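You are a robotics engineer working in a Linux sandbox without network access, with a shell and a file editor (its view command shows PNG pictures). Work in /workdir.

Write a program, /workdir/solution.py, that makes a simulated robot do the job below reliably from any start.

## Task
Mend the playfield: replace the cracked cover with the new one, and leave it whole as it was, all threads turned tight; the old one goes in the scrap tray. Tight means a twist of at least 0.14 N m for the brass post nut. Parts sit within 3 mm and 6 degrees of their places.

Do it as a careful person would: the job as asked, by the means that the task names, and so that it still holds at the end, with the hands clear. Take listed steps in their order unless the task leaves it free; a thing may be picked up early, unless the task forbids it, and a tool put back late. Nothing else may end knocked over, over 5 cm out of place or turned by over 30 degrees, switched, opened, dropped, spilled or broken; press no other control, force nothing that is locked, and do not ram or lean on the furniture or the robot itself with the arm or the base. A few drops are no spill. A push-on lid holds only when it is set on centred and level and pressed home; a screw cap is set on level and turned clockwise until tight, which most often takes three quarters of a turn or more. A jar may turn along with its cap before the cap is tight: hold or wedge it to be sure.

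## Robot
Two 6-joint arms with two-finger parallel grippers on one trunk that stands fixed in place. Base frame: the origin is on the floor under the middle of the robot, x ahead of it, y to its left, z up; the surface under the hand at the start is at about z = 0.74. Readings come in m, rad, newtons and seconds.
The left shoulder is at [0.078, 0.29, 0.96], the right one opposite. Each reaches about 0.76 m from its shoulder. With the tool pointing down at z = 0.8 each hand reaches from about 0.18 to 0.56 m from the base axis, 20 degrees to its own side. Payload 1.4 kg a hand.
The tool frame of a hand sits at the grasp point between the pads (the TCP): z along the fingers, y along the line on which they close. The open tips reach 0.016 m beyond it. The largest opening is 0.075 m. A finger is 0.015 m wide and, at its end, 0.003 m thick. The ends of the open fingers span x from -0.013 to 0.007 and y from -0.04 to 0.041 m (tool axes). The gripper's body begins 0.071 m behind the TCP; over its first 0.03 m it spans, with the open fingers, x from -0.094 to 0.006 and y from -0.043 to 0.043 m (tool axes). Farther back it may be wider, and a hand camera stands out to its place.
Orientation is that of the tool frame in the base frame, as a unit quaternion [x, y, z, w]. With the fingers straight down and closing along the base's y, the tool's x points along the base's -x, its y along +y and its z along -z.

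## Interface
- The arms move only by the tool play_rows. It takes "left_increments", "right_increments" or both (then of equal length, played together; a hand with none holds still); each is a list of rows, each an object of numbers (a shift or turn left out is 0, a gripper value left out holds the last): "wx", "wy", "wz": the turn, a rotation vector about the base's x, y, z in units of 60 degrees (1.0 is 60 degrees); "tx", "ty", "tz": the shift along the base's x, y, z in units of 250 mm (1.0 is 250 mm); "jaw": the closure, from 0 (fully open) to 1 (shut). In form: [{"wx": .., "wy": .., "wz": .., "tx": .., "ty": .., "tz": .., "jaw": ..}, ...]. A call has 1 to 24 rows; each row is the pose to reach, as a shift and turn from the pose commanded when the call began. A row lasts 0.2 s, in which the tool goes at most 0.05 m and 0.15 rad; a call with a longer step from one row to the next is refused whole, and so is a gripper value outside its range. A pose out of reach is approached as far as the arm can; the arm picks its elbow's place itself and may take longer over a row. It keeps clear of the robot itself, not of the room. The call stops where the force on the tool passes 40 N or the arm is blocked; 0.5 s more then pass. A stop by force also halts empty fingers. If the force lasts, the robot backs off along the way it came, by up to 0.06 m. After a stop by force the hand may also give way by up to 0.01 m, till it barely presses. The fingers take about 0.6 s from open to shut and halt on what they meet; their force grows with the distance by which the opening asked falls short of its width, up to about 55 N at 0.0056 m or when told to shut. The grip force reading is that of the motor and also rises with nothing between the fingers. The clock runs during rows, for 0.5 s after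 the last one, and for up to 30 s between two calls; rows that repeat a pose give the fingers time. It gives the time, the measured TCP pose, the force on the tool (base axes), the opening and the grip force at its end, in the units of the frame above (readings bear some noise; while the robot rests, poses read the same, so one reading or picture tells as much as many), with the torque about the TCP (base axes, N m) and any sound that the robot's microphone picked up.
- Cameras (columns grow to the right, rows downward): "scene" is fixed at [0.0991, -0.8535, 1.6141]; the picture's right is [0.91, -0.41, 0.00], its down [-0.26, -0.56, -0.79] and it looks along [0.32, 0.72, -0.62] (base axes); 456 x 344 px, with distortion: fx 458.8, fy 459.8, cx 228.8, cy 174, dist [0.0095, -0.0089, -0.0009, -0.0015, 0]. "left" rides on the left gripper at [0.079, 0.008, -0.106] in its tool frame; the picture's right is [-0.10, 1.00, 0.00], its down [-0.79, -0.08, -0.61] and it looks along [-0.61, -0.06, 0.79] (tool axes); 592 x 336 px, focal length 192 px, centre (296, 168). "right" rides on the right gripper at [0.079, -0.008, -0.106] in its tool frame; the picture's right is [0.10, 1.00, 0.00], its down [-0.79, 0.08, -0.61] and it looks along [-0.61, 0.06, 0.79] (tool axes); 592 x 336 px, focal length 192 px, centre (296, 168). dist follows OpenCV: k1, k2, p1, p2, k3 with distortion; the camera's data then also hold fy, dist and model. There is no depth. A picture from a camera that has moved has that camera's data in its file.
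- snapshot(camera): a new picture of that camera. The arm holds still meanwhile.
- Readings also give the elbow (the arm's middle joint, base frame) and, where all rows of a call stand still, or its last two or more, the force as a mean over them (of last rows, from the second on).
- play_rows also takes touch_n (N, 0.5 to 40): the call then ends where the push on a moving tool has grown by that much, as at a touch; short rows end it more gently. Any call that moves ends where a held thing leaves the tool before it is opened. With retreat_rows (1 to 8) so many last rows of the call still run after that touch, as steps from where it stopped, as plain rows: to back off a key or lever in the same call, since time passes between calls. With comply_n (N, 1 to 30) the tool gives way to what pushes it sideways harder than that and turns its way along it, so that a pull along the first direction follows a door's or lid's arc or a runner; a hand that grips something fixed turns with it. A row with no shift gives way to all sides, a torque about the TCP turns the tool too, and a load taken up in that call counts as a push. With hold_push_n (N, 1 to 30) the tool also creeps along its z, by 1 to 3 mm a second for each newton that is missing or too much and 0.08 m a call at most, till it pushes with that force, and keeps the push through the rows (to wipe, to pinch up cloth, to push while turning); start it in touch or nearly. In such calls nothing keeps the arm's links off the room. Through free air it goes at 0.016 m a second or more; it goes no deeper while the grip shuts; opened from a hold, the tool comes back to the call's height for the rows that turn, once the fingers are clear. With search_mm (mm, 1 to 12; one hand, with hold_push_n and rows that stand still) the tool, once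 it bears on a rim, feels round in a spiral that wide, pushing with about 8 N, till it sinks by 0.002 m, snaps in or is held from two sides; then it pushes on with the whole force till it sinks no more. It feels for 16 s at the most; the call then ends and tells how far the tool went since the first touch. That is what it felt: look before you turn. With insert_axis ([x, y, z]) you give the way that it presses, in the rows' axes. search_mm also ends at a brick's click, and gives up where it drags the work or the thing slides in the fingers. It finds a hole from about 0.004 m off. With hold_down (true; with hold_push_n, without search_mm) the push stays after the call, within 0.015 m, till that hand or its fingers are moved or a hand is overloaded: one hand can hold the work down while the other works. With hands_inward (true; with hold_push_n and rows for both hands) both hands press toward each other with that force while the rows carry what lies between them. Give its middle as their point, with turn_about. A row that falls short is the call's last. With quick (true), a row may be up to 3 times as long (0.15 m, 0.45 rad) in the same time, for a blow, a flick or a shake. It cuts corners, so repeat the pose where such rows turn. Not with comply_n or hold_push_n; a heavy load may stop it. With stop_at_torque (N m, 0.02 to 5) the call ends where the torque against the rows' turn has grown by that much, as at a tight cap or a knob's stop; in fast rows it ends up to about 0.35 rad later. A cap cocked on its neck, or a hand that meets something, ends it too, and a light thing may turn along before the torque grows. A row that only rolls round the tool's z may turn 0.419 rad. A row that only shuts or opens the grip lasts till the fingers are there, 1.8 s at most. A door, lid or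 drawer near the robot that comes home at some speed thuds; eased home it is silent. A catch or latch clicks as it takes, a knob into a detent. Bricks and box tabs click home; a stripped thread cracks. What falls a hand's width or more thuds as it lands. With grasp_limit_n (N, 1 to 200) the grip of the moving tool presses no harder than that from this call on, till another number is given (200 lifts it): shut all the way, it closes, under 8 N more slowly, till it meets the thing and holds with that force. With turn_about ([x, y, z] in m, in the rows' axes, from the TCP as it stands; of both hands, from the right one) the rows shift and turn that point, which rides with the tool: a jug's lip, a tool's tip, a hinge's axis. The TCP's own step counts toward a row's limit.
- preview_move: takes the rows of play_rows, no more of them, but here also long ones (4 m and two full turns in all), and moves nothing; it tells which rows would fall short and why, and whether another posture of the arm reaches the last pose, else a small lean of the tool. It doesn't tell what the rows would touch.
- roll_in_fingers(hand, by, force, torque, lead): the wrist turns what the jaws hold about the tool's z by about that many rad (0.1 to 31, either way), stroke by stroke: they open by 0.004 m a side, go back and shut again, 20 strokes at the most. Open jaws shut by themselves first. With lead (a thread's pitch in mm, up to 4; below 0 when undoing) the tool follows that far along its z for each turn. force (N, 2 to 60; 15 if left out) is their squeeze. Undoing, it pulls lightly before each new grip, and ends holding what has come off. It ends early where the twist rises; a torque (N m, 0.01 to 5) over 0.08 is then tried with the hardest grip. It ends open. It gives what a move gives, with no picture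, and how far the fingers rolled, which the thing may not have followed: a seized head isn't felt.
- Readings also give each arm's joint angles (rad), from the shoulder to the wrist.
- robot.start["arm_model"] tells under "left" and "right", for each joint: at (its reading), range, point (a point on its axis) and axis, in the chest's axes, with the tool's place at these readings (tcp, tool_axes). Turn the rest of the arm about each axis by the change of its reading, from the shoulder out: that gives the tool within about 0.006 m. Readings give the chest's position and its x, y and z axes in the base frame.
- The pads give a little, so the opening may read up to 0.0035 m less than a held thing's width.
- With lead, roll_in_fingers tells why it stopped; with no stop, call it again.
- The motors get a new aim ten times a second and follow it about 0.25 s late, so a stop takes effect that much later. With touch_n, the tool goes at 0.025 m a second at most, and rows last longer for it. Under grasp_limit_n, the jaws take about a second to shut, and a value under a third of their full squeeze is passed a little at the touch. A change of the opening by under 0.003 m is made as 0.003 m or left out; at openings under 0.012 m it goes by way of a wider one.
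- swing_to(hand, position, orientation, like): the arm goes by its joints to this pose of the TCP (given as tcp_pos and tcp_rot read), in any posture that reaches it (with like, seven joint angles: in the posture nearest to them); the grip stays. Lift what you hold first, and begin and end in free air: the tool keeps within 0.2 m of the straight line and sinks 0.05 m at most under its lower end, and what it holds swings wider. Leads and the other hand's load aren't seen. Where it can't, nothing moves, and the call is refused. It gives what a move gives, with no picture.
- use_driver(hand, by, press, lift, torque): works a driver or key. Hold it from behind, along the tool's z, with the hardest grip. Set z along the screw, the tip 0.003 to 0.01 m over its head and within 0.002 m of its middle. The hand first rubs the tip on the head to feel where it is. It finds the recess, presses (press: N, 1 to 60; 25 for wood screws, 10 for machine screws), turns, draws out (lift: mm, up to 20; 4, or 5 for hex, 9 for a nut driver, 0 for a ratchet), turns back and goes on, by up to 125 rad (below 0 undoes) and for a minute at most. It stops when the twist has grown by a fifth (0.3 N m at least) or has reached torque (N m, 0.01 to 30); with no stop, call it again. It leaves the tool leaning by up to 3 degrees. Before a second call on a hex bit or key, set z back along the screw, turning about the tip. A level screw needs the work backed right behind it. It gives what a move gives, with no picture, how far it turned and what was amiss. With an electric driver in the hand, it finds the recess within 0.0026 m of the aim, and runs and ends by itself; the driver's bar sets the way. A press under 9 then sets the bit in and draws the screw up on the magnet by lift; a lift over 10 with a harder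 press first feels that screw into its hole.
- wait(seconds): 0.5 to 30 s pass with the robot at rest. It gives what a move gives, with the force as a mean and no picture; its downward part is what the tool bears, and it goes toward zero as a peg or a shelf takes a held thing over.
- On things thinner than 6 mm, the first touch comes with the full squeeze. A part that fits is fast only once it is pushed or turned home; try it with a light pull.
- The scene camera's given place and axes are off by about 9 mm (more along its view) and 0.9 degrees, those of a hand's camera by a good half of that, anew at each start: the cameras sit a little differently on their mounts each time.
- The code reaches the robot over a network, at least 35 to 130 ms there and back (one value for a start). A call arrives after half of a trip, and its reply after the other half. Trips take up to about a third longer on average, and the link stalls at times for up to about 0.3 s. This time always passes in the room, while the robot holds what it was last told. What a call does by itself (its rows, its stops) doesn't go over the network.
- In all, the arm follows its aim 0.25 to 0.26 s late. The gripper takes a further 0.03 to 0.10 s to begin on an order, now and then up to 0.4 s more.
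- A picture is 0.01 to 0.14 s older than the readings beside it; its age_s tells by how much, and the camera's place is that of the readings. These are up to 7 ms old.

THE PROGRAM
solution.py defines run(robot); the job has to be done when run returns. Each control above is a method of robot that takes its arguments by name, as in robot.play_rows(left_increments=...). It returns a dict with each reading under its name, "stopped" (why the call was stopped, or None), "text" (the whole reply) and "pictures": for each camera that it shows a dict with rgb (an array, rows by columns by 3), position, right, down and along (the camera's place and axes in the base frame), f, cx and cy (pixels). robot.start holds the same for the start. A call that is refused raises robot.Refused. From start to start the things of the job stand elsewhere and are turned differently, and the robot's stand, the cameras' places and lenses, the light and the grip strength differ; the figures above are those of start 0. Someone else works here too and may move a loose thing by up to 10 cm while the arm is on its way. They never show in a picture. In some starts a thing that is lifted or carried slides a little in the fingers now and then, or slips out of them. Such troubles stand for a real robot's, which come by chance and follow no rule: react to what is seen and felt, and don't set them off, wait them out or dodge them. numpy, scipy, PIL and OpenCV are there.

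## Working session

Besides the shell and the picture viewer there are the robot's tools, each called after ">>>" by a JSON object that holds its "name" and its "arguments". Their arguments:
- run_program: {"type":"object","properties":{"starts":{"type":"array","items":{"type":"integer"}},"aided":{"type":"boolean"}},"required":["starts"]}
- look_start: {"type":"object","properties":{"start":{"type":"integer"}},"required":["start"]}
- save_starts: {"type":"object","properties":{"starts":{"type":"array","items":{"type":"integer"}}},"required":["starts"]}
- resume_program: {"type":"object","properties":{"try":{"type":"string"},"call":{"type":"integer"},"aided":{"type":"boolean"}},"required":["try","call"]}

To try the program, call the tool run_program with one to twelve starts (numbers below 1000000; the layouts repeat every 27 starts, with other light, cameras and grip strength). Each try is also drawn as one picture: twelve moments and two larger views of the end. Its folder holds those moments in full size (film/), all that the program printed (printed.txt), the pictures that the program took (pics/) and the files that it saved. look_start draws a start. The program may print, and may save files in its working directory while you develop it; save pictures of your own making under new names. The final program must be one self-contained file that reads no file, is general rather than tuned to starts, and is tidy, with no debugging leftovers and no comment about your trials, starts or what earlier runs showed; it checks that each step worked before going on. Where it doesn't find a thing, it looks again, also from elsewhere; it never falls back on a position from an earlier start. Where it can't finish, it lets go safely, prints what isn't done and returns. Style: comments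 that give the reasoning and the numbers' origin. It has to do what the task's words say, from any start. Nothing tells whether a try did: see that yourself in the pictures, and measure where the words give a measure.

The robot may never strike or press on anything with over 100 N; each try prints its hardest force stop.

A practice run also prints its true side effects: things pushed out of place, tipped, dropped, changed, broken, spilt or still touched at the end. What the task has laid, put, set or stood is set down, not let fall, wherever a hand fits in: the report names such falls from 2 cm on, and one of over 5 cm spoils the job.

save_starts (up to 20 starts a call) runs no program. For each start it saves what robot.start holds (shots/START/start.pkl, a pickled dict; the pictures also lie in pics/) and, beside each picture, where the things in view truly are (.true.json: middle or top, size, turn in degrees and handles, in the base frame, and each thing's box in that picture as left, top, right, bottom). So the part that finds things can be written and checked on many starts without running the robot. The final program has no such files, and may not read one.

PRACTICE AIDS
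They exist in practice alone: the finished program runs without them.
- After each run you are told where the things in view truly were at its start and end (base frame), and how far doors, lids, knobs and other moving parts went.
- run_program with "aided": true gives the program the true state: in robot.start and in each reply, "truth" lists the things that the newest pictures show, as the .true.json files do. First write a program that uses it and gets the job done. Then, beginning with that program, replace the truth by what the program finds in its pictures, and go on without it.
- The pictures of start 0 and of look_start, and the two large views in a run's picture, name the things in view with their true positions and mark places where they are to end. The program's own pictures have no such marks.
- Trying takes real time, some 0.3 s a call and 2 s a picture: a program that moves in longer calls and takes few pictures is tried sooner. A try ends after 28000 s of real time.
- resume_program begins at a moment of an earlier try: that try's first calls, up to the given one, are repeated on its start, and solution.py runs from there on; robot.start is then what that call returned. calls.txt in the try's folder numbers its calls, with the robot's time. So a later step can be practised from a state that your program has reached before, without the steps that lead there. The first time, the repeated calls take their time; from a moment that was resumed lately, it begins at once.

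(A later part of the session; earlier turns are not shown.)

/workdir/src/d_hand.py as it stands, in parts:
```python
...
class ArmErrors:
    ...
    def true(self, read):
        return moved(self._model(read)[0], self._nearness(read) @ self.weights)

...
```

```bash
cd /workdir && ls && cat mk.sh && wc -l src/* dev/* && cat src/a_geom.py src/b_models.py
```

```text
__pycache__
dev
mk.sh
pics
runs
shots
solution.py
src
start0
v
#!/bin/bash
cat src/[a-y]_*.py dev/dbg.py $@ > solution.py; python3 -m py_compile solution.py
  139 src/a_geom.py
  157 src/b_models.py
  185 src/c_vision.py
  190 src/d_hand.py
    0 dev/TC.pkl
   85 dev/base.py
   35 dev/dbg.py
   13 dev/e1.py
   16 dev/e2.py
   16 dev/e3.py
   14 dev/e4.py
   49 dev/models0.py
   18 dev/mont.py
  113 dev/track.py
   26 dev/vis0.py
 1056 total
import cv2
import numpy as np
from scipy.spatial.transform import Rotation

MM = 1e-3
UP = np.array([0.0, 0.0, 1.0])
TABLE = 0.74  # height of the table top, from the task


class Failed(Exception):
    """A step could not be finished."""


# ---------------------------------------------------------------- poses (4 x 4 matrices)

def rot(vector):
    return cv2.Rodrigues(np.asarray(vector, float).reshape(3))[0]


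def rotvec(R):
    return Rotation.from_matrix(R).as_rotvec()


def frame(R=None, p=(0, 0, 0)):
    T = np.eye(4)
    T[:3, 3] = p
    if R is not None:
        T[:3, :3] = R
    return T


def level(p, yaw):
    return frame(rot([0, 0, yaw]), p)


def inv(T):
    return frame(T[:3, :3].T, -T[:3, :3].T @ T[:3, 3])


def apply(T, points):
    return np.asarray(points, float) @ T[:3, :3].T + T[:3, 3]


def gap(A, B):
    """Shift and turn (base axes) that take pose B to pose A."""
    return np.r_[A[:3, 3] - B[:3, 3], rotvec(A[:3, :3] @ B[:3, :3].T)]


def moved(T, d):
    """Pose T after a shift d[:3] and, if given, a turn d[3:] about its own origin."""
    return frame(rot(d[3:]) @ T[:3, :3] if len(d) > 3 else T[:3, :3], T[:3, 3] + d[:3])


def raised(T, dz):
    return moved(T, dz * UP)


def yaw_of(T):
    return np.arctan2(T[1, 0] - T[0, 1], T[0, 0] + T[1, 1])


def tilt_of(T):
    return np.arccos(np.clip(T[2, 2], -1, 1))


def wrap(angle):
    return (angle + np.pi) % (2 * np.pi) - np.pi


def norm(v):
    return float(np.linalg.norm(v))


def unit(v):
    return v / (np.linalg.norm(v, axis=-1, keepdims=True) + 1e-12)


def tool_pose(point, heading, lean, tool_point=(0, 0, 0)):
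    """Tool pose that brings tool_point to point, with the jaws closing along a level line.

    The camera sits behind the fingers as seen along the heading, and the fingers
    lean from straight down toward the heading.
    """
    R = rot([0, 0, heading]) @ rot([0, -lean, 0]) @ np.diag([-1.0, 1.0, -1.0])
    return frame(R, np.asarray(point, float) - R @ np.asarray(tool_point, float))


# ---------------------------------------------------------------- arm kinematics

class Linkage:
    """Closed-form posture of one arm; the link lengths come from the robot's arm_model."""

    def __init__(self, start, side):
        model = start["arm_model"][side]
        joints = [0, 1, 3, 4, 5, 6]  # the third entry is a dummy without an axis
        points = np.array(model["point"])[joints] + start["chest position"]
        axes = np.array(model["axis"])[joints]
        at = np.array(model["at"])[joints]
        self.limits = np.array(model["range"])[joints]
        self.base = np.r_[points[0, :2], points[1, 2]]
        self.offset = norm(points[1] - self.base)
        upper, fore = points[2] - points[1], points[3] - points[2]
        self.upper, self.fore = norm(upper), norm(fore)
        self.straight = at[2] - np.arccos(unit(upper) @ unit(fore))  # elbow reading at full stretch
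        centre = points[4] + axes[4] * (axes[4] @ (points[5] - points[4]))  # the last two axes meet here
        self.link = norm(centre - points[3])
        self.tool = np.array(model["tool_axes"]) @ (np.add(model["tcp"], start["chest position"]) - centre)

    def posture(self, T):
        """(room, axes, points): the least angle to a joint's end, and the joints' lines."""
        R = T[:3, :3]
        centre = T[:3, 3] - R @ self.tool
        out = unit((centre - self.base) * [1, 1, 0])
        side = np.array([-out[1], out[0], 0.0])
        pitch = np.arctan2(R[:, 2] @ out, R[2, 2]) % (2 * np.pi)
        link = np.sin(pitch) * out + np.cos(pitch) * UP
        ahead = np.sin(pitch) * UP - np.cos(pitch) * out
        wrist, shoulder = centre - self.link * link, self.base + self.offset * out
        r, h = (wrist - shoulder) @ out, wrist[2] - shoulder[2]
        cos = (r * r + h * h - self.upper ** 2 - self.fore ** 2) / (2 * self.upper * self.fore)
        bend = np.arccos(np.clip(cos, -1, 1))
        lift = np.arctan2(r, h) - np.arctan2(self.fore * np.sin(bend), self.upper + self.fore * np.cos(bend))
        q = np.array([lift, bend + self.straight, pitch - lift - bend - self.straight,
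                      np.pi / 2 + np.arcsin(np.clip(R[:, 2] @ side, -1, 1)),
                      np.arctan2(R[:, 1] @ ahead, -R[:, 0] @ ahead)])
        # Near full stretch the arm is stiff and its force reading poor: 0.3 rad counts as the elbow's end.
        room = min((q - self.limits[1:, 0]).min(), (self.limits[1:, 1] - q).min(), bend - 0.3 - max(cos - 1, 0))
        elbow = shoulder + self.upper * (np.sin(lift) * out + np.cos(lift) * UP)
        return (room, np.array([UP, side, side, side, ahead, R[:, 2]]),
                np.array([self.base, shoulder, elbow, wrist, centre, centre]))

    def room(self, *poses):
        return min(self.posture(T)[0] for T in poses)

    def jacobian(self, T):
        _, axes, points = self.posture(T)
        return np.vstack([np.cross(axes, T[:3, 3] - points).T, axes.T])


# ---------------------------------------------------------------- what the things look like
# Shapes are in mm, measured from close pictures of the parts. Only the ratio of the two
# colours at an edge is used, which shade and colour cast leave as it is.

COLOURS = dict(cream=(225, 205, 140), ivory=(250, 245, 205), blue=(25, 55, 165), red=(200, 35, 35),
               green=(55, 115, 70), black=(35, 33, 35), table=(105, 110, 120), wood=(150, 110, 60),
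               white=(230, 230, 230), brass=(190, 140, 30), orange=(200, 90, 20))
OPPONENTS = np.array([[0.2, 0.2, 0.2], [1, -1, 0], [0.5, 0.5, -1]], np.float32)


def tone(rgb):
    """Log brightness, red against green, yellow against blue; the 20 tames the grain in the dark."""
    return np.log(np.asarray(rgb, np.float32) + 20) @ OPPONENTS.T


class Outline:
    """Points on a thing's visible edges, each with a normal, a tangent and the step in tone across it."""

    def __init__(self):
        self.points, self.normals, self.tangents, self.steps = (np.zeros((0, 3)) for _ in range(4))
        self.face = np.zeros(0)  # 1: shows only while the side face below it does, -1: only while not
        self.solids = []  # corner points of convex parts that can hide the edges

    def add(self, points, normals, inside, outside, face=0, tangents=None):
        n = len(points)
        normals = np.broadcast_to(normals, (n, 3))
        tangents = np.cross(UP, normals) if tangents is None else np.broadcast_to(tangents, (n, 3))
        self.points = np.vstack([self.points, points * MM])
        self.normals = np.vstack([self.normals, normals])
        self.tangents = np.vstack([self.tangents, tangents])
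        self.steps = np.vstack([self.steps, np.tile(tone(COLOURS[outside]) - tone(COLOURS[inside]), (n, 1))])
        self.face = np.r_[self.face, np.full(n, face)]

    def line(self, a, b, left, right, trim=1.5, face=0):
        a, b = np.array([*a, 0.0]), np.array([*b, 0.0])
        length, d = norm(b - a), unit(b - a)
        along = np.linspace(trim, length - trim, max(3, round(length / 3)))
        self.add(a + along[:, None] * d, [d[1], -d[0], 0], left, right, face)

    def polygon(self, corners, inside, outside):
        for a, b in zip(corners, corners[1:] + corners[:1]):
            self.line(a, b, inside, outside, trim=3)

    def arc(self, centre, radii, span, inside, outside, n):
        rx, ry = np.broadcast_to(radii, 2)
        t = np.radians(span[0] + (span[1] - span[0]) * (np.arange(n) + 0.5) / n)
        self.add(np.c_[centre[0] + rx * np.cos(t), centre[1] + ry * np.sin(t), 0 * t],
                 unit(np.c_[ry * np.cos(t), rx * np.sin(t), 0 * t]), inside, outside)

    def rounded(self, corners, radius, inside, outside):
        """The line at this distance round a polygon whose corners run anticlockwise."""
        corners = np.array(corners, float)
        after = np.roll(corners, -1, axis=0)
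        normals = unit((after - corners)[:, ::-1] * [1, -1])
        angles = np.degrees(np.arctan2(normals[:, 1], normals[:, 0]))
        for k, (a, b, normal) in enumerate(zip(corners, after, normals)):
            self.line(a + radius * normal, b + radius * normal, inside, outside)
            turn = (angles[k] - angles[k - 1]) % 360
            self.arc(a, radius, (angles[k] - turn, angles[k]), inside, outside, round(turn / 20))

    def diamond(self, x, y, w, h, inside, outside):
        self.polygon([(x, y + h), (x - w, y), (x, y - h), (x + w, y)], inside, outside)

    def heart(self, x, y, sx, sy, inside, outside, first=0.75, n=10):
        """The usual heart curve without its cusps; with sy below 0 it is a spade's blade."""
        def curve(t):
            return np.c_[x + sx * 16 * np.sin(t) ** 3,
                         y + sy * (13 * np.cos(t) - 5 * np.cos(2 * t) - 2 * np.cos(3 * t) - np.cos(4 * t)), 0 * t]
        t = np.linspace(first, 2.4, n)
        t = np.r_[t, -t]
        self.add(curve(t), unit(np.cross(UP, curve(t + 1e-3) - curve(t))) * np.sign(sy), inside, outside)


def prism(centres, radius, z0, z1):
    """Corner points (m) of an upright prism round some circles (mm)."""
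    t = np.arange(12) * np.pi / 6
    ring = np.concatenate([np.add(c, radius * np.c_[np.cos(t), np.sin(t)]) for c in centres])
    return np.vstack([np.c_[ring, np.full(len(ring), z)] for z in (z0, z1)]) * MM


# The cover's frame: the middle of its top face, y toward its narrow end.
HOLES = np.array([(-18.0, 54.0), (-18.0, -30.0), (18.0, -54.0)])  # far stud, plain pin, near stud
COVER_RIM, COVER_THICK = 11.5, 3 * MM  # its edge runs this far (mm) round the holes
# The playfield's frame: the middle of its top face, x away from the blue band.
FIELD_TOP = TABLE + 24 * MM
SEAT = np.array([-35.0, 6.0, 32.0])  # the fitted cover's frame in it
POSTS = HOLES + SEAT[:2]
NUT_RADIUS, NUT_HEIGHT = 10 * MM, 14 * MM
TRAY_HALF, TRAY_RIM, TRAY_FLOOR = (55.0, 85.0), TABLE + 25 * MM, TABLE + 4 * MM


def playfield_outline():
    o = Outline()
    rim = [((-81, 85), (-110, 85), "blue"), ((-110, 85), (-110, -85), "blue"), ((-110, -85), (-81, -85), "blue"),
           ((-79, -85), (-5, -85), "red"), ((6, -85), (110, -85), "cream"), ((110, -85), (110, -21), "cream"),
           ((110, -2), (110, 85), "ivory"), ((110, 85), (41, 85), "ivory"), ((17, 85), (-79, 85), "cream")]
    for a, b, colour in rim:
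        o.line(a, b, colour, "table", face=-1)
        if colour in ("blue", "red"):  # cream is too like the wooden side to be told from it
            o.line(a, b, colour, "wood", face=1)
    o.line((-79.3, -47), (-79.3, 85), "blue", "cream")
    o.line((-79.3, -47.7), (-0.4, -85), "cream", "red", trim=5)
    o.arc((93.6, 53.7), (82.5, 74.2), (157, 280), "green", "cream", 55)
    o.arc((93.7, 53.7), (66.3, 57.9), (150, 282), "ivory", "green", 48)
    for y in (60.3, 26.1, -8.05):
        o.polygon([(-102.9, y), (-95.85, y - 16.4), (-88.8, y)], "cream", "blue")
    o.diamond(74.95, 23.85, 8.0, 11.85, "red", "ivory")
    o.heart(83.7, 61.25, 0.71, 0.72, "red", "ivory")
    o.heart(50.6, 62.65, 0.64, -0.61, "black", "ivory", first=1.15, n=8)
    flipper = np.vstack([prism([(28, -36)], 14, 0, 18), prism([(90, -60)], 8, 0, 18)])
    o.solids = [prism(POSTS, 13, 0, 34), prism(POSTS[:1], 11, 30, 48), prism(POSTS[2:], 11, 30, 48), flipper]
    return o


def cover_outline():
    o = Outline()
    o.rounded(HOLES + [0, 0.15], 7.67, "white", "blue")
    for hole in HOLES:
        o.arc(hole, 2.85, (0, 360), "black", "white", 6)
    o.heart(-4.0, -23.0, 0.68, 0.67, "red", "white")
    o.diamond(-10.0, 6.0, 6.7, 9.5, "red", "white")
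    o.heart(-15.05, 31.7, 0.35, -0.34, "blue", "white", first=1.3, n=4)
    return o


# A finger in the tool's axes (mm), y counted outward from its pad: the pad's end and
# sloping far edge, and the ridge of its back. These make its silhouette for the hand's camera.
PAD_EDGE = np.array([(6.5, 0.3, 15.4), (-4.5, 0.3, 15.75), (-14.7, 0.3, 5), (-24.9, 0.3, -10), (-40.6, 0.3, -35)])
BACK_EDGE = np.array([(6.6, 2.5, 15), (7.9, 6.6, -13.8), (9.1, 12, -30), (10, 19.4, -50)])
FULL_OPENING = 0.075


def finger_outline(camera):
    """The silhouette of the fully open fingers from this place (m) in the tool's frame."""
    o = Outline()
    for sign in (-1, 1):
        for edge, outward in ((PAD_EDGE, -sign), (BACK_EDGE, sign)):
            corners = (edge + [0, FULL_OPENING / 2 / MM, 0]) * [1, sign, 1]
            for a, b in zip(corners, corners[1:]):
                length, d = norm(b - a), unit(b - a)
                normal = unit(np.cross(d, a - camera / MM))
                o.add(a + np.linspace(2, length - 2, round(length / 2.4))[:, None] * d,
                      normal * np.sign(normal[1] * outward), "black", "table", tangents=d)
    return o


def gripper_solids(opening):
    """Convex parts (tool frame, m) that together hide what the gripper hides from its camera."""
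    rear = [(x, y, -60) for x in (-60, 8) for y in (0, 28)]
    parts = [np.vstack([PAD_EDGE[:4], BACK_EDGE[:2]]), np.vstack([PAD_EDGE[3:], BACK_EDGE[1:], rear])]
    solids = [(part * MM + [0, opening / 2, 0]) * [1, sign, 1] for part in parts for sign in (-1, 1)]
    return solids + [np.array([(x, y, z) for x in (-90, 6) for y in (-62, 62) for z in (-66, -125)]) * MM]


PLAYFIELD, COVER = playfield_outline(), cover_outline()
```

```bash
cd /workdir && cat src/c_vision.py src/d_hand.py
```

```text
# ---------------------------------------------------------------- finding things in pictures

class View:
    """A picture with its camera; pose is the best estimate of the camera's frame in the room."""

    def __init__(self, picture):
        self.rgb = picture["rgb"].astype(np.float32)
        self.focal = np.array([picture["f"], picture.get("fy", picture["f"])])
        self.centre = np.array([picture["cx"], picture["cy"]]) - 0.5
        axes = np.array([picture["right"], picture["down"], picture["along"]]).T
        self.pose = frame(Rotation.from_matrix(axes).as_matrix(), picture["position"])
        self.hidden = np.zeros(self.rgb.shape[:2], np.uint8)
        self.fix = None  # the fit of the playfield, if it gave the pose

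    def pixel(self, points):
        """Pixels of points in the camera's frame (the scene lens bends them by under a pixel)."""
        return points[..., :2] / np.maximum(points[..., 2:], 1e-3) * self.focal + self.centre

    def project(self, points):
        return self.pixel(apply(inv(self.pose), points))

    def colours(self, pixels):
        pixels = pixels.astype(np.float32)
        return cv2.remap(self.rgb, pixels[..., 0], pixels[..., 1], cv2.INTER_LINEAR, borderMode=cv2.BORDER_REPLICATE)

    def silhouettes(self, T, solids):
        """Mask of these convex parts, whose frame is T in the camera's."""
        mask = np.zeros_like(self.hidden)
        for solid in solids:
            corners = apply(T, solid)
            corners = corners[corners[:, 2] > 5 * MM]
            if len(corners) > 2:
                hull = cv2.convexHull(np.clip(self.pixel(corners), -3000, 3000).round().astype(np.int32))
                cv2.fillConvexPoly(mask, hull, 1)
        return mask

    def hide(self, T, solids, margin=3):
        self.hidden |= cv2.dilate(self.silhouettes(T, solids), np.ones((2 * margin + 1,) * 2, np.uint8))

    def shows(self, pixels, hidden=None):
        hidden = self.hidden if hidden is None else hidden
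        size = np.array(hidden.shape[::-1])
        u, v = np.moveaxis(np.clip(pixels, 0, size - 1).round().astype(int), -1, 0)
        return np.all((pixels > 3) & (pixels < size - 4), axis=-1) & (hidden[v, u] == 0)

    def plan(self, middle, half, cell):
        """The picture laid on the level square round middle: (points, colours, seen)."""
        g = np.arange(-half, half + cell / 2, cell)
        points = np.stack([*np.meshgrid(g, g), np.zeros((len(g), len(g)))], axis=-1) + middle
        local = apply(inv(self.pose), points)
        pixels = self.pixel(local)
        return points, self.colours(pixels), self.shows(pixels) & (local[..., 2] > 0.02)


def edge_profiles(view, T, outline, reach):
    """Looks for each visible edge point within reach pixels across its expected place.

    Gives the points' indices, pixels and normals, and for each half pixel along the
    normal a refined offset and how well a colour step there matches the expected one.
    """
    local = apply(T, outline.points)
    pixels = view.pixel(local)
    facing = (unit(inv(T)[:3, 3] - outline.points) * outline.normals).sum(1)
    usable = view.shows(pixels, view.hidden | view.silhouettes(T, outline.solids)) & (local[:, 2] > 0.02)
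    usable &= ~((outline.face < 0) & (facing > 0) | (outline.face > 0) & (facing < 0.2))
    index = np.flatnonzero(usable)
    if len(index) < 4:
        return None
    pixels, points = pixels[index], outline.points[index]
    tangents = unit(view.pixel(apply(T, points + 1e-4 * outline.tangents[index])) - pixels)
    normals = tangents[:, ::-1] * [1, -1]
    outward = view.pixel(apply(T, points + 1e-4 * outline.normals[index])) - pixels
    normals *= np.sign((normals * outward).sum(1))[:, None]
    offsets = np.arange(-2 * reach - 4, 2 * reach + 5) / 2
    line = pixels[:, None] + offsets[:, None] * normals[:, None]
    side = 0.8 * tangents[:, None]
    profile = (2 * view.colours(line) + view.colours(line + side) + view.colours(line - side)) / 4
    inside, outside = (profile[:, :-8] + profile[:, 1:-7]) / 2, (profile[:, 8:] + profile[:, 7:-1]) / 2
    step, wanted = tone(outside) - tone(inside), outline.steps[index][:, None]
    likeness = (unit(step) * unit(wanted)).sum(2)
    strength = np.linalg.norm(step, axis=2) / np.linalg.norm(wanted, axis=2)
    match = np.clip((likeness - 0.6) / 0.3, 0, 1) * np.clip(2 * strength, 0, 1)  # glare may halve a step
    slope, direction = profile[:, 2:] - profile[:, :-2], unit(outside - inside)
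    before, here, after = ((part * direction).sum(2) for part in (slope[:, 2:-4], slope[:, 3:-3], slope[:, 4:-2]))
    steepest = (here >= before) & (here > after) & (here > 3)
    vertex = np.clip(0.5 * (before - after) / np.minimum(before - 2 * here + after, -1e-3), -0.5, 0.5)
    return index, pixels, normals, offsets[4:-4] + vertex / 2, match * steepest


class Fit:
    """An outline's pose in the camera's frame, with the count and share of edge points that agree."""

    def __init__(self, pose, count, share, covariance):
        self.pose, self.count, self.share, self.covariance = pose, count, share, covariance


def fit_outline(view, guess, outline, reaches, spread=(0.01, 0.05), pivot=(0, 0, 0)):
    """Robust fit of an outline's pose to the picture, in ever narrower search bands.

    spread is how far (m, rad, about the pivot in the camera's frame) the guess may be off;
    it only settles what the picture leaves open. Gives a Fit or None.
    """
    T, fit, to_pivot = guess.copy(), None, frame(None, -np.asarray(pivot, float))
    prior = np.diag(1 / np.repeat(spread, 3) ** 2)
    for stage, reach in enumerate(reaches):
        found = edge_profiles(view, T, outline, reach)
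        if found is None:
            return None
        index, pixels, normals, offsets, score = found
        rows, expected = np.arange(len(index)), np.zeros(len(index))
        if stage == 0:  # the edges first vote for a common shift, so that none latches on to a neighbour
            g = np.arange(-reach, reach + 1)
            shifts = np.stack(np.meshgrid(g, g), axis=-1).reshape(-1, 2)
            votes = cv2.blur(cv2.dilate(score.astype(np.float32), np.ones((1, 5), np.uint8)), (3, 1))
            columns = np.clip(np.round((shifts @ normals.T + reach) * 2).astype(int), 0, votes.shape[1] - 1)
            expected = normals @ shifts[votes[rows, columns].sum(1).argmax()]
        best = (score * np.exp(-0.5 * ((offsets - expected[:, None]) / (0.6 * reach)) ** 2)).argmax(1)
        good = score[rows, best] > 0.25
        if good.sum() < 8:
            return None
        normals, trust = normals[good], score[rows, best][good]
        targets = pixels[good] + offsets[rows, best][good, None] * normals
        for round_ in range(6):
            local = apply(T, outline.points[index[good]])
            residual = ((targets - view.pixel(local)) * normals).sum(1)
            across = normals * view.focal / local[:, 2:]
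            gradient = np.c_[across, -(across * local[:, :2]).sum(1) / local[:, 2]]
            J = np.c_[gradient, np.cross(local - pivot, gradient)]
            stray = (residual - expected[good] * (round_ == 0)) / max(1.0, reach * (0.7 if round_ < 3 else 0.4))
            weight = trust * np.clip(1 - stray ** 2, 0, 1) ** 2 / 0.5 ** 2  # an edge is good to half a pixel
            back = to_pivot @ guess @ inv(to_pivot @ T)
            information = J.T @ (J * weight[:, None]) + prior
            d = np.linalg.solve(information, J.T @ (weight * residual) + prior @ np.r_[back[:3, 3], rotvec(back[:3, :3])])
            T = inv(to_pivot) @ frame(rot(d[3:]), d[:3]) @ to_pivot @ T
        count = int((np.abs(residual) < 0.7).sum())
        fit = Fit(T, count, count / len(index), np.linalg.inv(information))
    return fit


def sweep_outline(view, outline, middle, half, cell, turns=72, keep=4):
    """Level poses, best first, at which an outline matches the picture in a square round middle."""
    points, colours, seen = view.plan(middle, half, cell)
    smooth = cv2.GaussianBlur(tone(colours), (0, 0), 1.3)
    slopes = np.stack(np.gradient(smooth, axis=(1, 0)))
    slopes *= cv2.erode(seen.astype(np.uint8), np.ones((3, 3), np.uint8))[..., None]
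    slopes /= np.sqrt((slopes ** 2).sum((0, 3), keepdims=True)) + 0.08  # strong edges count no more than clear ones
    radius = int(np.linalg.norm(outline.points, axis=1).max() / cell) + 2
    slopes = [cv2.copyMakeBorder(s.astype(np.float32), *[radius] * 4, cv2.BORDER_CONSTANT) for s in slopes]
    use = outline.face <= 0
    best, best_yaw = np.full(seen.shape, -np.inf), np.zeros(seen.shape)
    for yaw in np.arange(turns) * 2 * np.pi / turns:
        R = rot([0, 0, yaw])
        u, v = (outline.points[use] @ R.T / cell + radius).round().astype(int).T[:2]
        score = 0
        for slope, part in zip(slopes, (outline.normals[use] @ R.T).T):
            kernel = np.zeros((2 * radius + 1, 2 * radius + 1, 3), np.float32)
            np.add.at(kernel, (v, u), part[:, None] * unit(outline.steps[use]))
            score = score + cv2.matchTemplate(slope, kernel, cv2.TM_CCORR)
        best_yaw[score > best] = yaw
        best = np.maximum(best, score)
    poses = []
    for _ in range(keep):
        peak = np.unravel_index(best.argmax(), best.shape)
        poses.append(level(points[peak], best_yaw[peak]))
        best[np.linalg.norm(points - points[peak], axis=-1) < 0.015] = -np.inf
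    return poses


def locate(view, outline, middle, half, cell, least):
    """Pose in the room of a flat printed thing that lies level at middle's height, or None.

    The leaflet shows the same things, but smaller and on a slope: a match counts only if
    its own perspective puts it at that height and level, within the cameras' errors.
    """
    best = None
    for pose in sweep_outline(view, outline, middle, half, cell):
        guess = inv(view.pose) @ pose
        fit = fit_outline(view, guess, outline, (8, 4, 2, 2), (0.01, 0.06), guess[:3, 3])
        if fit and fit.count >= least and fit.share > 0.5 and (best is None or fit.count > best.count):
            found = view.pose @ fit.pose
            if abs(found[2, 3] - middle[2]) < 0.03 and tilt_of(found) < np.radians(12):
                best = fit
    return best and view.pose @ best.pose


# ---------------------------------------------------------------- the hands

class ArmErrors:
    """Learns where a tool truly is for a read pose, from pictures of the playfield.

    Most of the error is an offset in each joint and a sag that grows with the lever of the
    hand's weight. A shift and a turn take up how far the playfield's assumed place is off,
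    and a smooth local term (a Gaussian process) whatever is left.
    """

    SPREAD = np.r_[np.radians([1.5, 1.5, 1.5, 3, 3, 3]), np.radians([3, 3, 3]), 0.02, 0.02, 0.004, np.radians(2)]
    LOCAL = np.repeat([1.0 * MM, np.radians(0.35)], 3)
    PLAY = np.radians(0.12)  # play in each gear, which changes from one move to the next

    def __init__(self, linkage):
        self.linkage = linkage
        self.values = np.zeros(len(self.SPREAD))
        self.reads, self.trues, self.noises = [], [], []
        self.weights = np.zeros((0, 6))

    def _model(self, read):
        """The true pose by the joint model, and its slope in the model's values."""
        _, axes, points = self.linkage.posture(read)
        J = self.linkage.jacobian(read)
        levers = J[2, 1:4]
        turns = self.values[:6] + np.r_[0, self.values[6:9] * levers, 0, 0]
        middle = np.array([0.45, 0.1, 0.0])
        T = read
        for axis, point, turn in [*zip(axes[::-1], points[::-1], turns[::-1]), (UP, middle, self.values[12])]:
            R = rot(axis * turn)
            T = frame(R, point - R @ point) @ T
        slope = np.c_[J, J[:, 1:4] * levers, np.eye(6, 3), np.r_[np.cross(UP, read[:3, 3] - middle), UP]]
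        return moved(T, self.values[9:12]), slope

    def _nearness(self, read):
        """Poses count as alike within about 8 cm and 0.5 rad."""
        reads = np.array(self.reads).reshape(-1, 4, 4)
        shift = ((reads[:, :3, 3] - read[:3, 3]) ** 2).sum(1) / 0.08 ** 2
        turn = ((reads[:, :3, :3] - read[:3, :3]) ** 2).sum((1, 2)) / 2 / 0.5 ** 2
        return np.exp(-0.5 * (shift + turn))

    def learn(self, read, true, covariance):
        alike = np.flatnonzero(self._nearness(read) > 0.98)
        if len(alike) >= 3 or len(self.reads) >= 70:  # keeps the sums small and the samples spread
            drop = alike[0] if len(alike) else 0
            del self.reads[drop], self.trues[drop], self.noises[drop]
        J = self.linkage.jacobian(read)
        self.reads.append(read)
        self.trues.append(true)
        self.noises.append(covariance + self.PLAY ** 2 * J @ J.T + np.diag((0.2 * self.LOCAL) ** 2))
        C = np.kron(np.array([self._nearness(r) for r in self.reads]), np.diag(self.LOCAL ** 2))
        for k, noise in enumerate(self.noises):
            C[6 * k:6 * k + 6, 6 * k:6 * k + 6] += noise
        for _ in range(2):
            poses, slopes = zip(*map(self._model, self.reads))
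            B = np.vstack(slopes)
            error = np.concatenate([gap(a, b) for a, b in zip(self.trues, poses)]) + B @ self.values
            solved = np.linalg.solve(C + (B * self.SPREAD ** 2) @ B.T, error)
            self.values = self.SPREAD ** 2 * (B.T @ solved)
        self.weights = solved.reshape(-1, 6) * self.LOCAL ** 2

    def true(self, read):
        return moved(self._model(read)[0], self._nearness(read) @ self.weights)

    def read(self, true):
        read = true
        for _ in range(3):
            read = moved(read, gap(true, self.true(read)))
        return read


class Hand:
    """One arm with its gripper and camera. Poses handed to it are true poses in the room."""

    def __init__(self, robot, side):
        self.robot, self.side, self.reply = robot, side, robot.start
        self.linkage = Linkage(robot.start, side)
        self.errors = ArmErrors(self.linkage)
        self.aim = self.reading()  # the pose last commanded; rows count from it
        self.given_mount = inv(self.aim) @ View(robot.start["pictures"][side]).pose
        self.mount = self.given_mount  # the camera's frame in the tool's
        self.field = None  # the playfield's pose, once known
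        self.load = []  # solids (tool frame) of a held thing that hides part of the picture

    # -- readings

    def reading(self):
        return frame(Rotation.from_quat(self.reply[self.side + "_tcp_rot"]).as_matrix(), self.reply[self.side + "_tcp_pos"])

    def pose(self):
        return self.errors.true(self.reading())

    def goal(self):
        """The true pose that the last command asks for."""
        return self.errors.true(self.aim)

    def opening(self):
        return self.reply[self.side + "_width"]

    def force(self):
        return np.array(self.reply[self.side + "_wrist_force"])

    def twist(self):
        return self.reply[self.side + "_torque"][2]

    def room(self, *poses):
        return self.linkage.room(*map(self.errors.read, poses))

    # -- moving

    def play(self, aims, openings=None, **options):
        """One row for each read pose in aims. Gives why the robot stopped early, or None."""
        openings = openings if isinstance(openings, list) else [openings] * len(aims)
        for first in range(0, len(aims), 24):
            rows = []
            for aim, opening in zip(aims[first:first + 24], openings[first:]):
                d = gap(aim, self.aim) / np.repeat([0.25, np.pi / 3], 3)
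                rows.append(dict(zip(("tx", "ty", "tz", "wx", "wy", "wz"), d.tolist())))
                if opening is not None:
                    rows[-1]["jaw"] = float(np.clip(1 - opening / FULL_OPENING, 0, 1))
            self.reply = self.robot.play_rows(**{self.side + "_increments": rows}, **options)
            stopped = self.reply["stopped"] or ("out of reach" if "out of reach" in self.reply["text"] else None)
            self.aim = self.reading() if stopped else aim
            if stopped:
                return stopped
        return None

    def line(self, start, end, step=0.03):
        """Poses after start up to end, within the limits of a row (0.05 m, 0.15 rad)."""
        d = gap(end, start)
        n = int(max(1, np.ceil(norm(d[:3]) / step), np.ceil(norm(d[3:]) / 0.14)))
        return [moved(start, d * k / n) for k in range(1, n + 1)]

    def move(self, *poses, step=0.03, opening=None, rest=1, **options):
        aims = [self.aim]
        for pose in poses:
            aims += self.line(aims[-1], self.errors.read(pose), step)
        return self.play(aims[1:] + aims[-1:] * rest, opening, **options)

    def nudge(self, d, step=0.03, opening=None, rest=0, **options):
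        aims = self.line(self.aim, moved(self.aim, np.asarray(d, float)), step)
        return self.play(aims + aims[-1:] * rest, opening, **options)

    def jaws(self, opening, **options):
        return self.play([self.aim], opening, **options)

    # -- seeing

    def calibrate(self, pictures):
        """Finds the camera's true mount from the open fingers; in the mean of several
        pictures the background blurs away and the fingers stay."""
        view = View(dict(pictures[0], rgb=np.mean([p["rgb"] for p in pictures], axis=0)))
        fit = fit_outline(view, inv(self.given_mount), finger_outline(self.given_mount[:3, 3]),
                          (22, 8, 4, 2), (5 * MM, np.radians(0.5)))
        if fit is None or fit.count < 50:
            return False
        self.mount = inv(fit.pose)
        return True

    def view(self, picture):
        """A picture of this hand's camera, posed by the readings and the learnt errors."""
        view = View(picture)
        view.read = view.pose @ inv(self.given_mount)
        view.pose = self.errors.true(view.read) @ self.mount
        view.hide(inv(self.mount), gripper_solids(self.opening()) + self.load)
        return view

    def anchor(self, view, guess=None, learn=True):
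        """Sets the camera's pose by the playfield, where enough of it shows."""
        expected = inv(view.pose) @ self.field
        tcp = inv(self.mount)[:3, 3]
        known = guess is None and len(self.errors.reads) >= 3
        fit = fit_outline(view, expected if guess is None else guess, PLAYFIELD, (10 if known else 20, 5, 3, 2),
                          (3 * MM, np.radians(1)) if known else (0.02, 0.1), tcp)
        if fit is None or fit.count < 60 or fit.share < 0.4:
            return False
        view.pose, view.fix = self.field @ inv(fit.pose), fit
        if learn:
            R = np.kron(np.eye(2), view.pose[:3, :3])
            self.errors.learn(view.read, view.pose @ inv(self.mount), R @ fit.covariance @ R.T)
        return True

    def look(self, learn=True):
        """A new picture. Learn only in free air: a push bends the arm unseen by its readings."""
        view = self.view(self.robot.snapshot(camera=self.side)["pictures"][self.side])
        self.anchor(view, learn=learn)
        view.tool = view.pose @ inv(self.mount)
        return view
```

```bash
cd /workdir && cat dev/dbg.py dev/e4.py dev/mont.py; ls runs runs/007
```

```text
import pickle, time
np.set_printoptions(precision=1, suppress=True, linewidth=170)
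LOG=[]
_look=Hand.look
def _l(self,learn=True):
    pred=self.pose(); v=_look(self,learn)
    LOG.append(dict(side=self.side,t=self.reply['time'],rgb=v.rgb.astype(np.uint8),pose=v.pose,tool=v.tool,read=v.read,mount=self.mount,field=self.field,w=self.opening(),n=v.fix.count if v.fix else 0,tag=TAG[0]))
    v.pred=pred
    return v
TAG=['']
Hand.look=_l
def dump(): pickle.dump(LOG,open('log.pkl','wb'))
def g6(d): return '%s %s'%(d[:3]*1e3,np.degrees(d[3:]))
def rep(h,tag=''):
    print(tag,'t%.0f'%h.reply['time'],'read-aim',g6(gap(h.reading(),h.aim)),'F',h.force(),'Mz %.2f'%h.twist(),'w %.1f g %.1f'%(h.opening()*1e3,h.reply[h.side+'_grip_force']),extra(h.reply))
def extra(r):
    return ' | '.join(l for l in r['text'].split('\n') if not l.startswith(('left_','right_','time','chest')) and 'joints allow' not in l)
class Spy:
    def __init__(s,r): s._r=r; s.start=r.start; s.Refused=r.Refused; s.truth=None
    def __getattr__(s,n):
        f=getattr(s._r,n)
        def g(**k):
            r=f(**k)
            if r.get('truth'): s.truth=r['truth']
            return r
        return g
    def things(s,name): return [(t['centre'],t['yaw'],t['tilt']) for t in (s.truth or []) if t['name']==name]
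def setup(robot):
    H={s:Hand(robot,s) for s in ('left','right')}
    field=locate(View(robot.start['pictures']['scene']),PLAYFIELD,np.array([.45,.05,FIELD_TOP]),.3,.003,60)
    field=level([*field[:2,3],FIELD_TOP],yaw_of(field))
    for h in H.values():
        h.field=field; pic=robot.start['pictures'][h.side]; h.calibrate([pic]); v=h.view(pic)
        T=locate(v,PLAYFIELD,field[:3,3],.1,.003,60); h.anchor(v,inv(v.pose)@T)
    return H['left'],H['right'],field
def run(robot):
    robot=Spy(robot); L,R,field=setup(robot)
    R.move(tool_pose([.22,-.3,1.0],0,0))
    post=apply(field,[*POSTS[2]*MM,SEAT[2]*MM]); G=(0,0,.010)
    for hd,dz in ((0,.07),(-45,.04),(45,.04),(0,.035)):
        T=tool_pose(post+dz*UP,np.radians(hd),0,G); print('room',L.room(T)); L.move(T,opening=.034); v=L.look(); print(v.fix.count,'seen-pred',g6(gap(v.tool,v.pred)),'seen-target',g6(gap(v.tool,T)))
    T=tool_pose(post+.0086*UP,0,0,G)
    L.move(T,step=.01); v=L.look(); print('seen-target',g6(gap(v.tool,T))); rep(L)
    L.nudge(gap(T,v.tool)); v=L.look(); print('seen-target',g6(gap(v.tool,T))); rep(L)
    L.jaws(0,grasp_limit_n=20); rep(L,'shut'); v=L.look(False); print('seen-target',g6(gap(v.tool,T)),robot.things('brass post nut'))
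    for k in range(8):
        L.reply=robot.roll_in_fingers(hand='left',by=-3.14,force=20,lead=-1.0); rep(L,'roll'); v=L.look(False); print('   seen-target',g6(gap(v.tool,T)),robot.things('brass post nut'))
        if L.opening()<.022: break
    dump()
import sys,cv2,numpy as np
def mont(ims,out,cols=2,scale=1.5,labels=None):
    L=[]
    for i,im in enumerate(ims):
        im=cv2.resize(im,None,fx=scale,fy=scale,interpolation=cv2.INTER_CUBIC)
        if labels is not None: cv2.putText(im,str(labels[i]),(5,18),0,0.6,(0,255,255),2)
        L.append(im)
    h=max(i.shape[0] for i in L); w=max(i.shape[1] for i in L)
    L=[cv2.copyMakeBorder(i,0,h-i.shape[0],0,w-i.shape[1],0) for i in L]
    while len(L)%cols: L.append(np.zeros_like(L[0]))
    cv2.imwrite(out,np.vstack([np.hstack(L[i:i+cols]) for i in range(0,len(L),cols)]))
if __name__=='__main__':
    out=sys.argv[1]; cols=int(sys.argv[2]); sc=float(sys.argv[3]); crop=sys.argv[4]
    fs=sys.argv[5:]
    ims=[cv2.imread(f) for f in fs]
    if crop!='-':
        x0,y0,x1,y1=map(int,crop.split(',')); ims=[i[y0:y1,x0:x1] for i in ims]
    mont(ims,out,cols,sc,[f.split('/')[-1][:-4] for f in fs])
runs:
002_start1
004_start0
005_start0
006_start0
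007_start0ls: cannot access 'runs/007': No such file or directory
```

```bash
cd /workdir && ls runs/007_start0 runs/007_start0/* | head -70; cat runs/007_start0/calls.txt; cat runs/007_start0/printed.txt; python3 -c "
import json;d=json.load(open('shots/0/pics/000_scene.true.json'));print(json.dumps(d)[:3000])"
```

```text
runs/007_start0/calls.txt
runs/007_start0/film.png
runs/007_start0/log.pkl
runs/007_start0/printed.txt
runs/007_start0/solution.py

runs/007_start0:
calls.txt
film
film.png
log.pkl
pics
printed.txt
solution.py

runs/007_start0/film:
00_0s.png
01_0s.png
02_7s.png
03_7s.png
04_12s.png
05_12s.png
06_19s.png
07_19s.png
08_44s.png
09_44s.png
10_45s.png
11_45s.png

runs/007_start0/pics:
000_left.json
000_left.png
000_right.json
000_right.png
000_scene.json
000_scene.png
004_left.json
004_left.png
006_left.json
006_left.png
009_left.json
009_left.png
011_left.json
011_left.png
013_left.json
013_left.png
015_left.json
015_left.png
018_left.json
018_left.png
021_left.json
021_left.png
1 4.6 s play_rows
2 6.8 s play_rows
3 6.9 s snapshot
4 9.0 s play_rows
5 9.1 s snapshot
6 12.3 s play_rows
7 12.4 s snapshot
8 14.5 s play_rows
9 14.6 s snapshot
10 16.0 s play_rows
11 16.2 s snapshot
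12 17.0 s play_rows
13 17.1 s snapshot
14 19.0 s play_rows
15 19.1 s snapshot
16 44.4 s roll_in_fingers
17 44.5 s snapshot
room -0.3057221034436028
329 seen-pred [3.5 3.3 2.4] [0.  0.1 0.2] seen-target [-0.3  6.9  6.4] [-0.2  0.2  0.2]
room -0.06435765807894342
332 seen-pred [-0.6 -0.5 -0.7] [0.3 0.2 0.2] seen-target [-0.8 -0.  -0.9] [ 0.1 -0.1  0.6]
room 0.318824141325208
332 seen-pred [-1.8 -0.8 -0.7] [ 0.3 -0.1 -0.2] seen-target [-3.   0.5 -2.9] [ 0.5  0.3 -0.4]
room 0.12414385457089128
334 seen-pred [ 0.4  1.3 -0.4] [-0.1 -0.  -0. ] seen-target [-0.   1.2 -0.7] [ 0.1 -0.4  0.5]
seen-target [0.  1.  1.5] [ 0.1 -0.3  0.5]
 t16 read-aim [-0.4  0.2  1.6] [ 0.1 -0.3  0.5] F [-0.1  0.5  1.6] Mz 0.00 w 33.5 g 0.0 
seen-target [ 0.5  0.1 -1.7] [ 0.2 -0.2 -0.2]
 t17 read-aim [-0.1  0.3  0. ] [ 0.3 -0.4  0.3] F [-7.2  5.9  0.1] Mz 0.04 w 33.5 g 0.1 
shut t19 read-aim [-0.9  0.3 -1.3] [ 0.1 -0.4  0. ] F [-1.  -0.1  0. ] Mz 0.01 w 19.0 g 16.1 
seen-target [-0.5 -0.1 -3.4] [ 0.1 -0.1 -0.4] [([0.543, 0.084, 0.803], -78.0, 0), ([0.445, 0.027, 0.803], -78.0, 0)]
roll t44 read-aim [ 2.1  2.4 -1.8] [-0.8 -2.8 70. ] F [-4.1  3.1  0.5] Mz -0.08 w 18.5 g 30.2 fingers rolled: -0.227 | strokes: 3 | stopped: the arm has no room for the strokes
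   seen-target [ 0.2  0.6 -2.2] [-0.  -0.5 69.3] [([0.543, 0.084, 0.803], -78.0, 0), ([0.445, 0.027, 0.803], -67.0, 0)]
{"time_s": 0.0, "things": [{"name": "new cover", "centre": [0.388, 0.198, 0.755], "size": [0.059, 0.131, 0.003], "yaw": -79.0, "tilt": 0, "foot_top_z": [0.754, 0.757]}, {"name": "brass post nut", "centre": [0.543, 0.084, 0.803], "size": [0.02, 0.02, 0.014], "yaw": -78.0, "tilt": 0, "foot_top_z": [0.796, 0.81], "box": [234, 165, 241, 172]}, {"name": "brass post nut", "centre": [0.445, 0.027, 0.803], "size": [0.02, 0.02, 0.014], "yaw": -78.0, "tilt": 0, "foot_top_z": [0.796, 0.81], "box": [209, 186, 217, 194]}, {"name": "cracked cover", "centre": [0.494, 0.056, 0.794], "size": [0.059, 0.131, 0.003], "yaw": -78.0, "tilt": 0, "foot_top_z": [0.793, 0.796], "box": [209, 170, 241, 197]}, {"name": "scrap", "top": [0.535, -0.176, 0.744], "size": [0.104, 0.164], "yaw": -78.0}, {"name": "cover rest", "centre": [0.38, 0.202, 0.747], "size": [0.08, 0.072, 0.014], "yaw": -79.0, "tilt": 0, "foot_top_z": [0.74, 0.754], "box": [167, 173, 189, 189]}, {"name": "scrap tray", "centre": [0.535, -0.176, 0.752], "size": [0.11, 0.17, 0.025], "yaw": -78.0, "tilt": 0, "foot_top_z": [0.74, 0.765], "box": [240, 216, 316, 275]}]}
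```

View /workdir/start0/pics/000_scene.png

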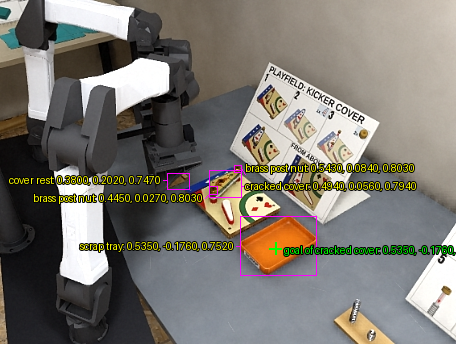

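View /workdir/start0/pics/000_left.png

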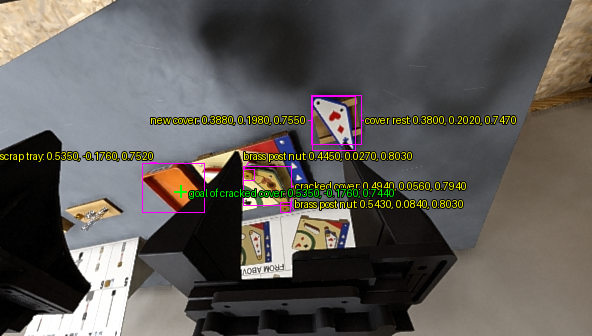

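```bash
cd /workdir && python3 dev/mont.py v/a.png 2 1.4 - runs/007_start0/pics/011_left.png runs/007_start0/pics/015_left.png runs/007_start0/pics/018_left.png runs/007_start0/pics/021_left.png
```

```text
(no output)
```

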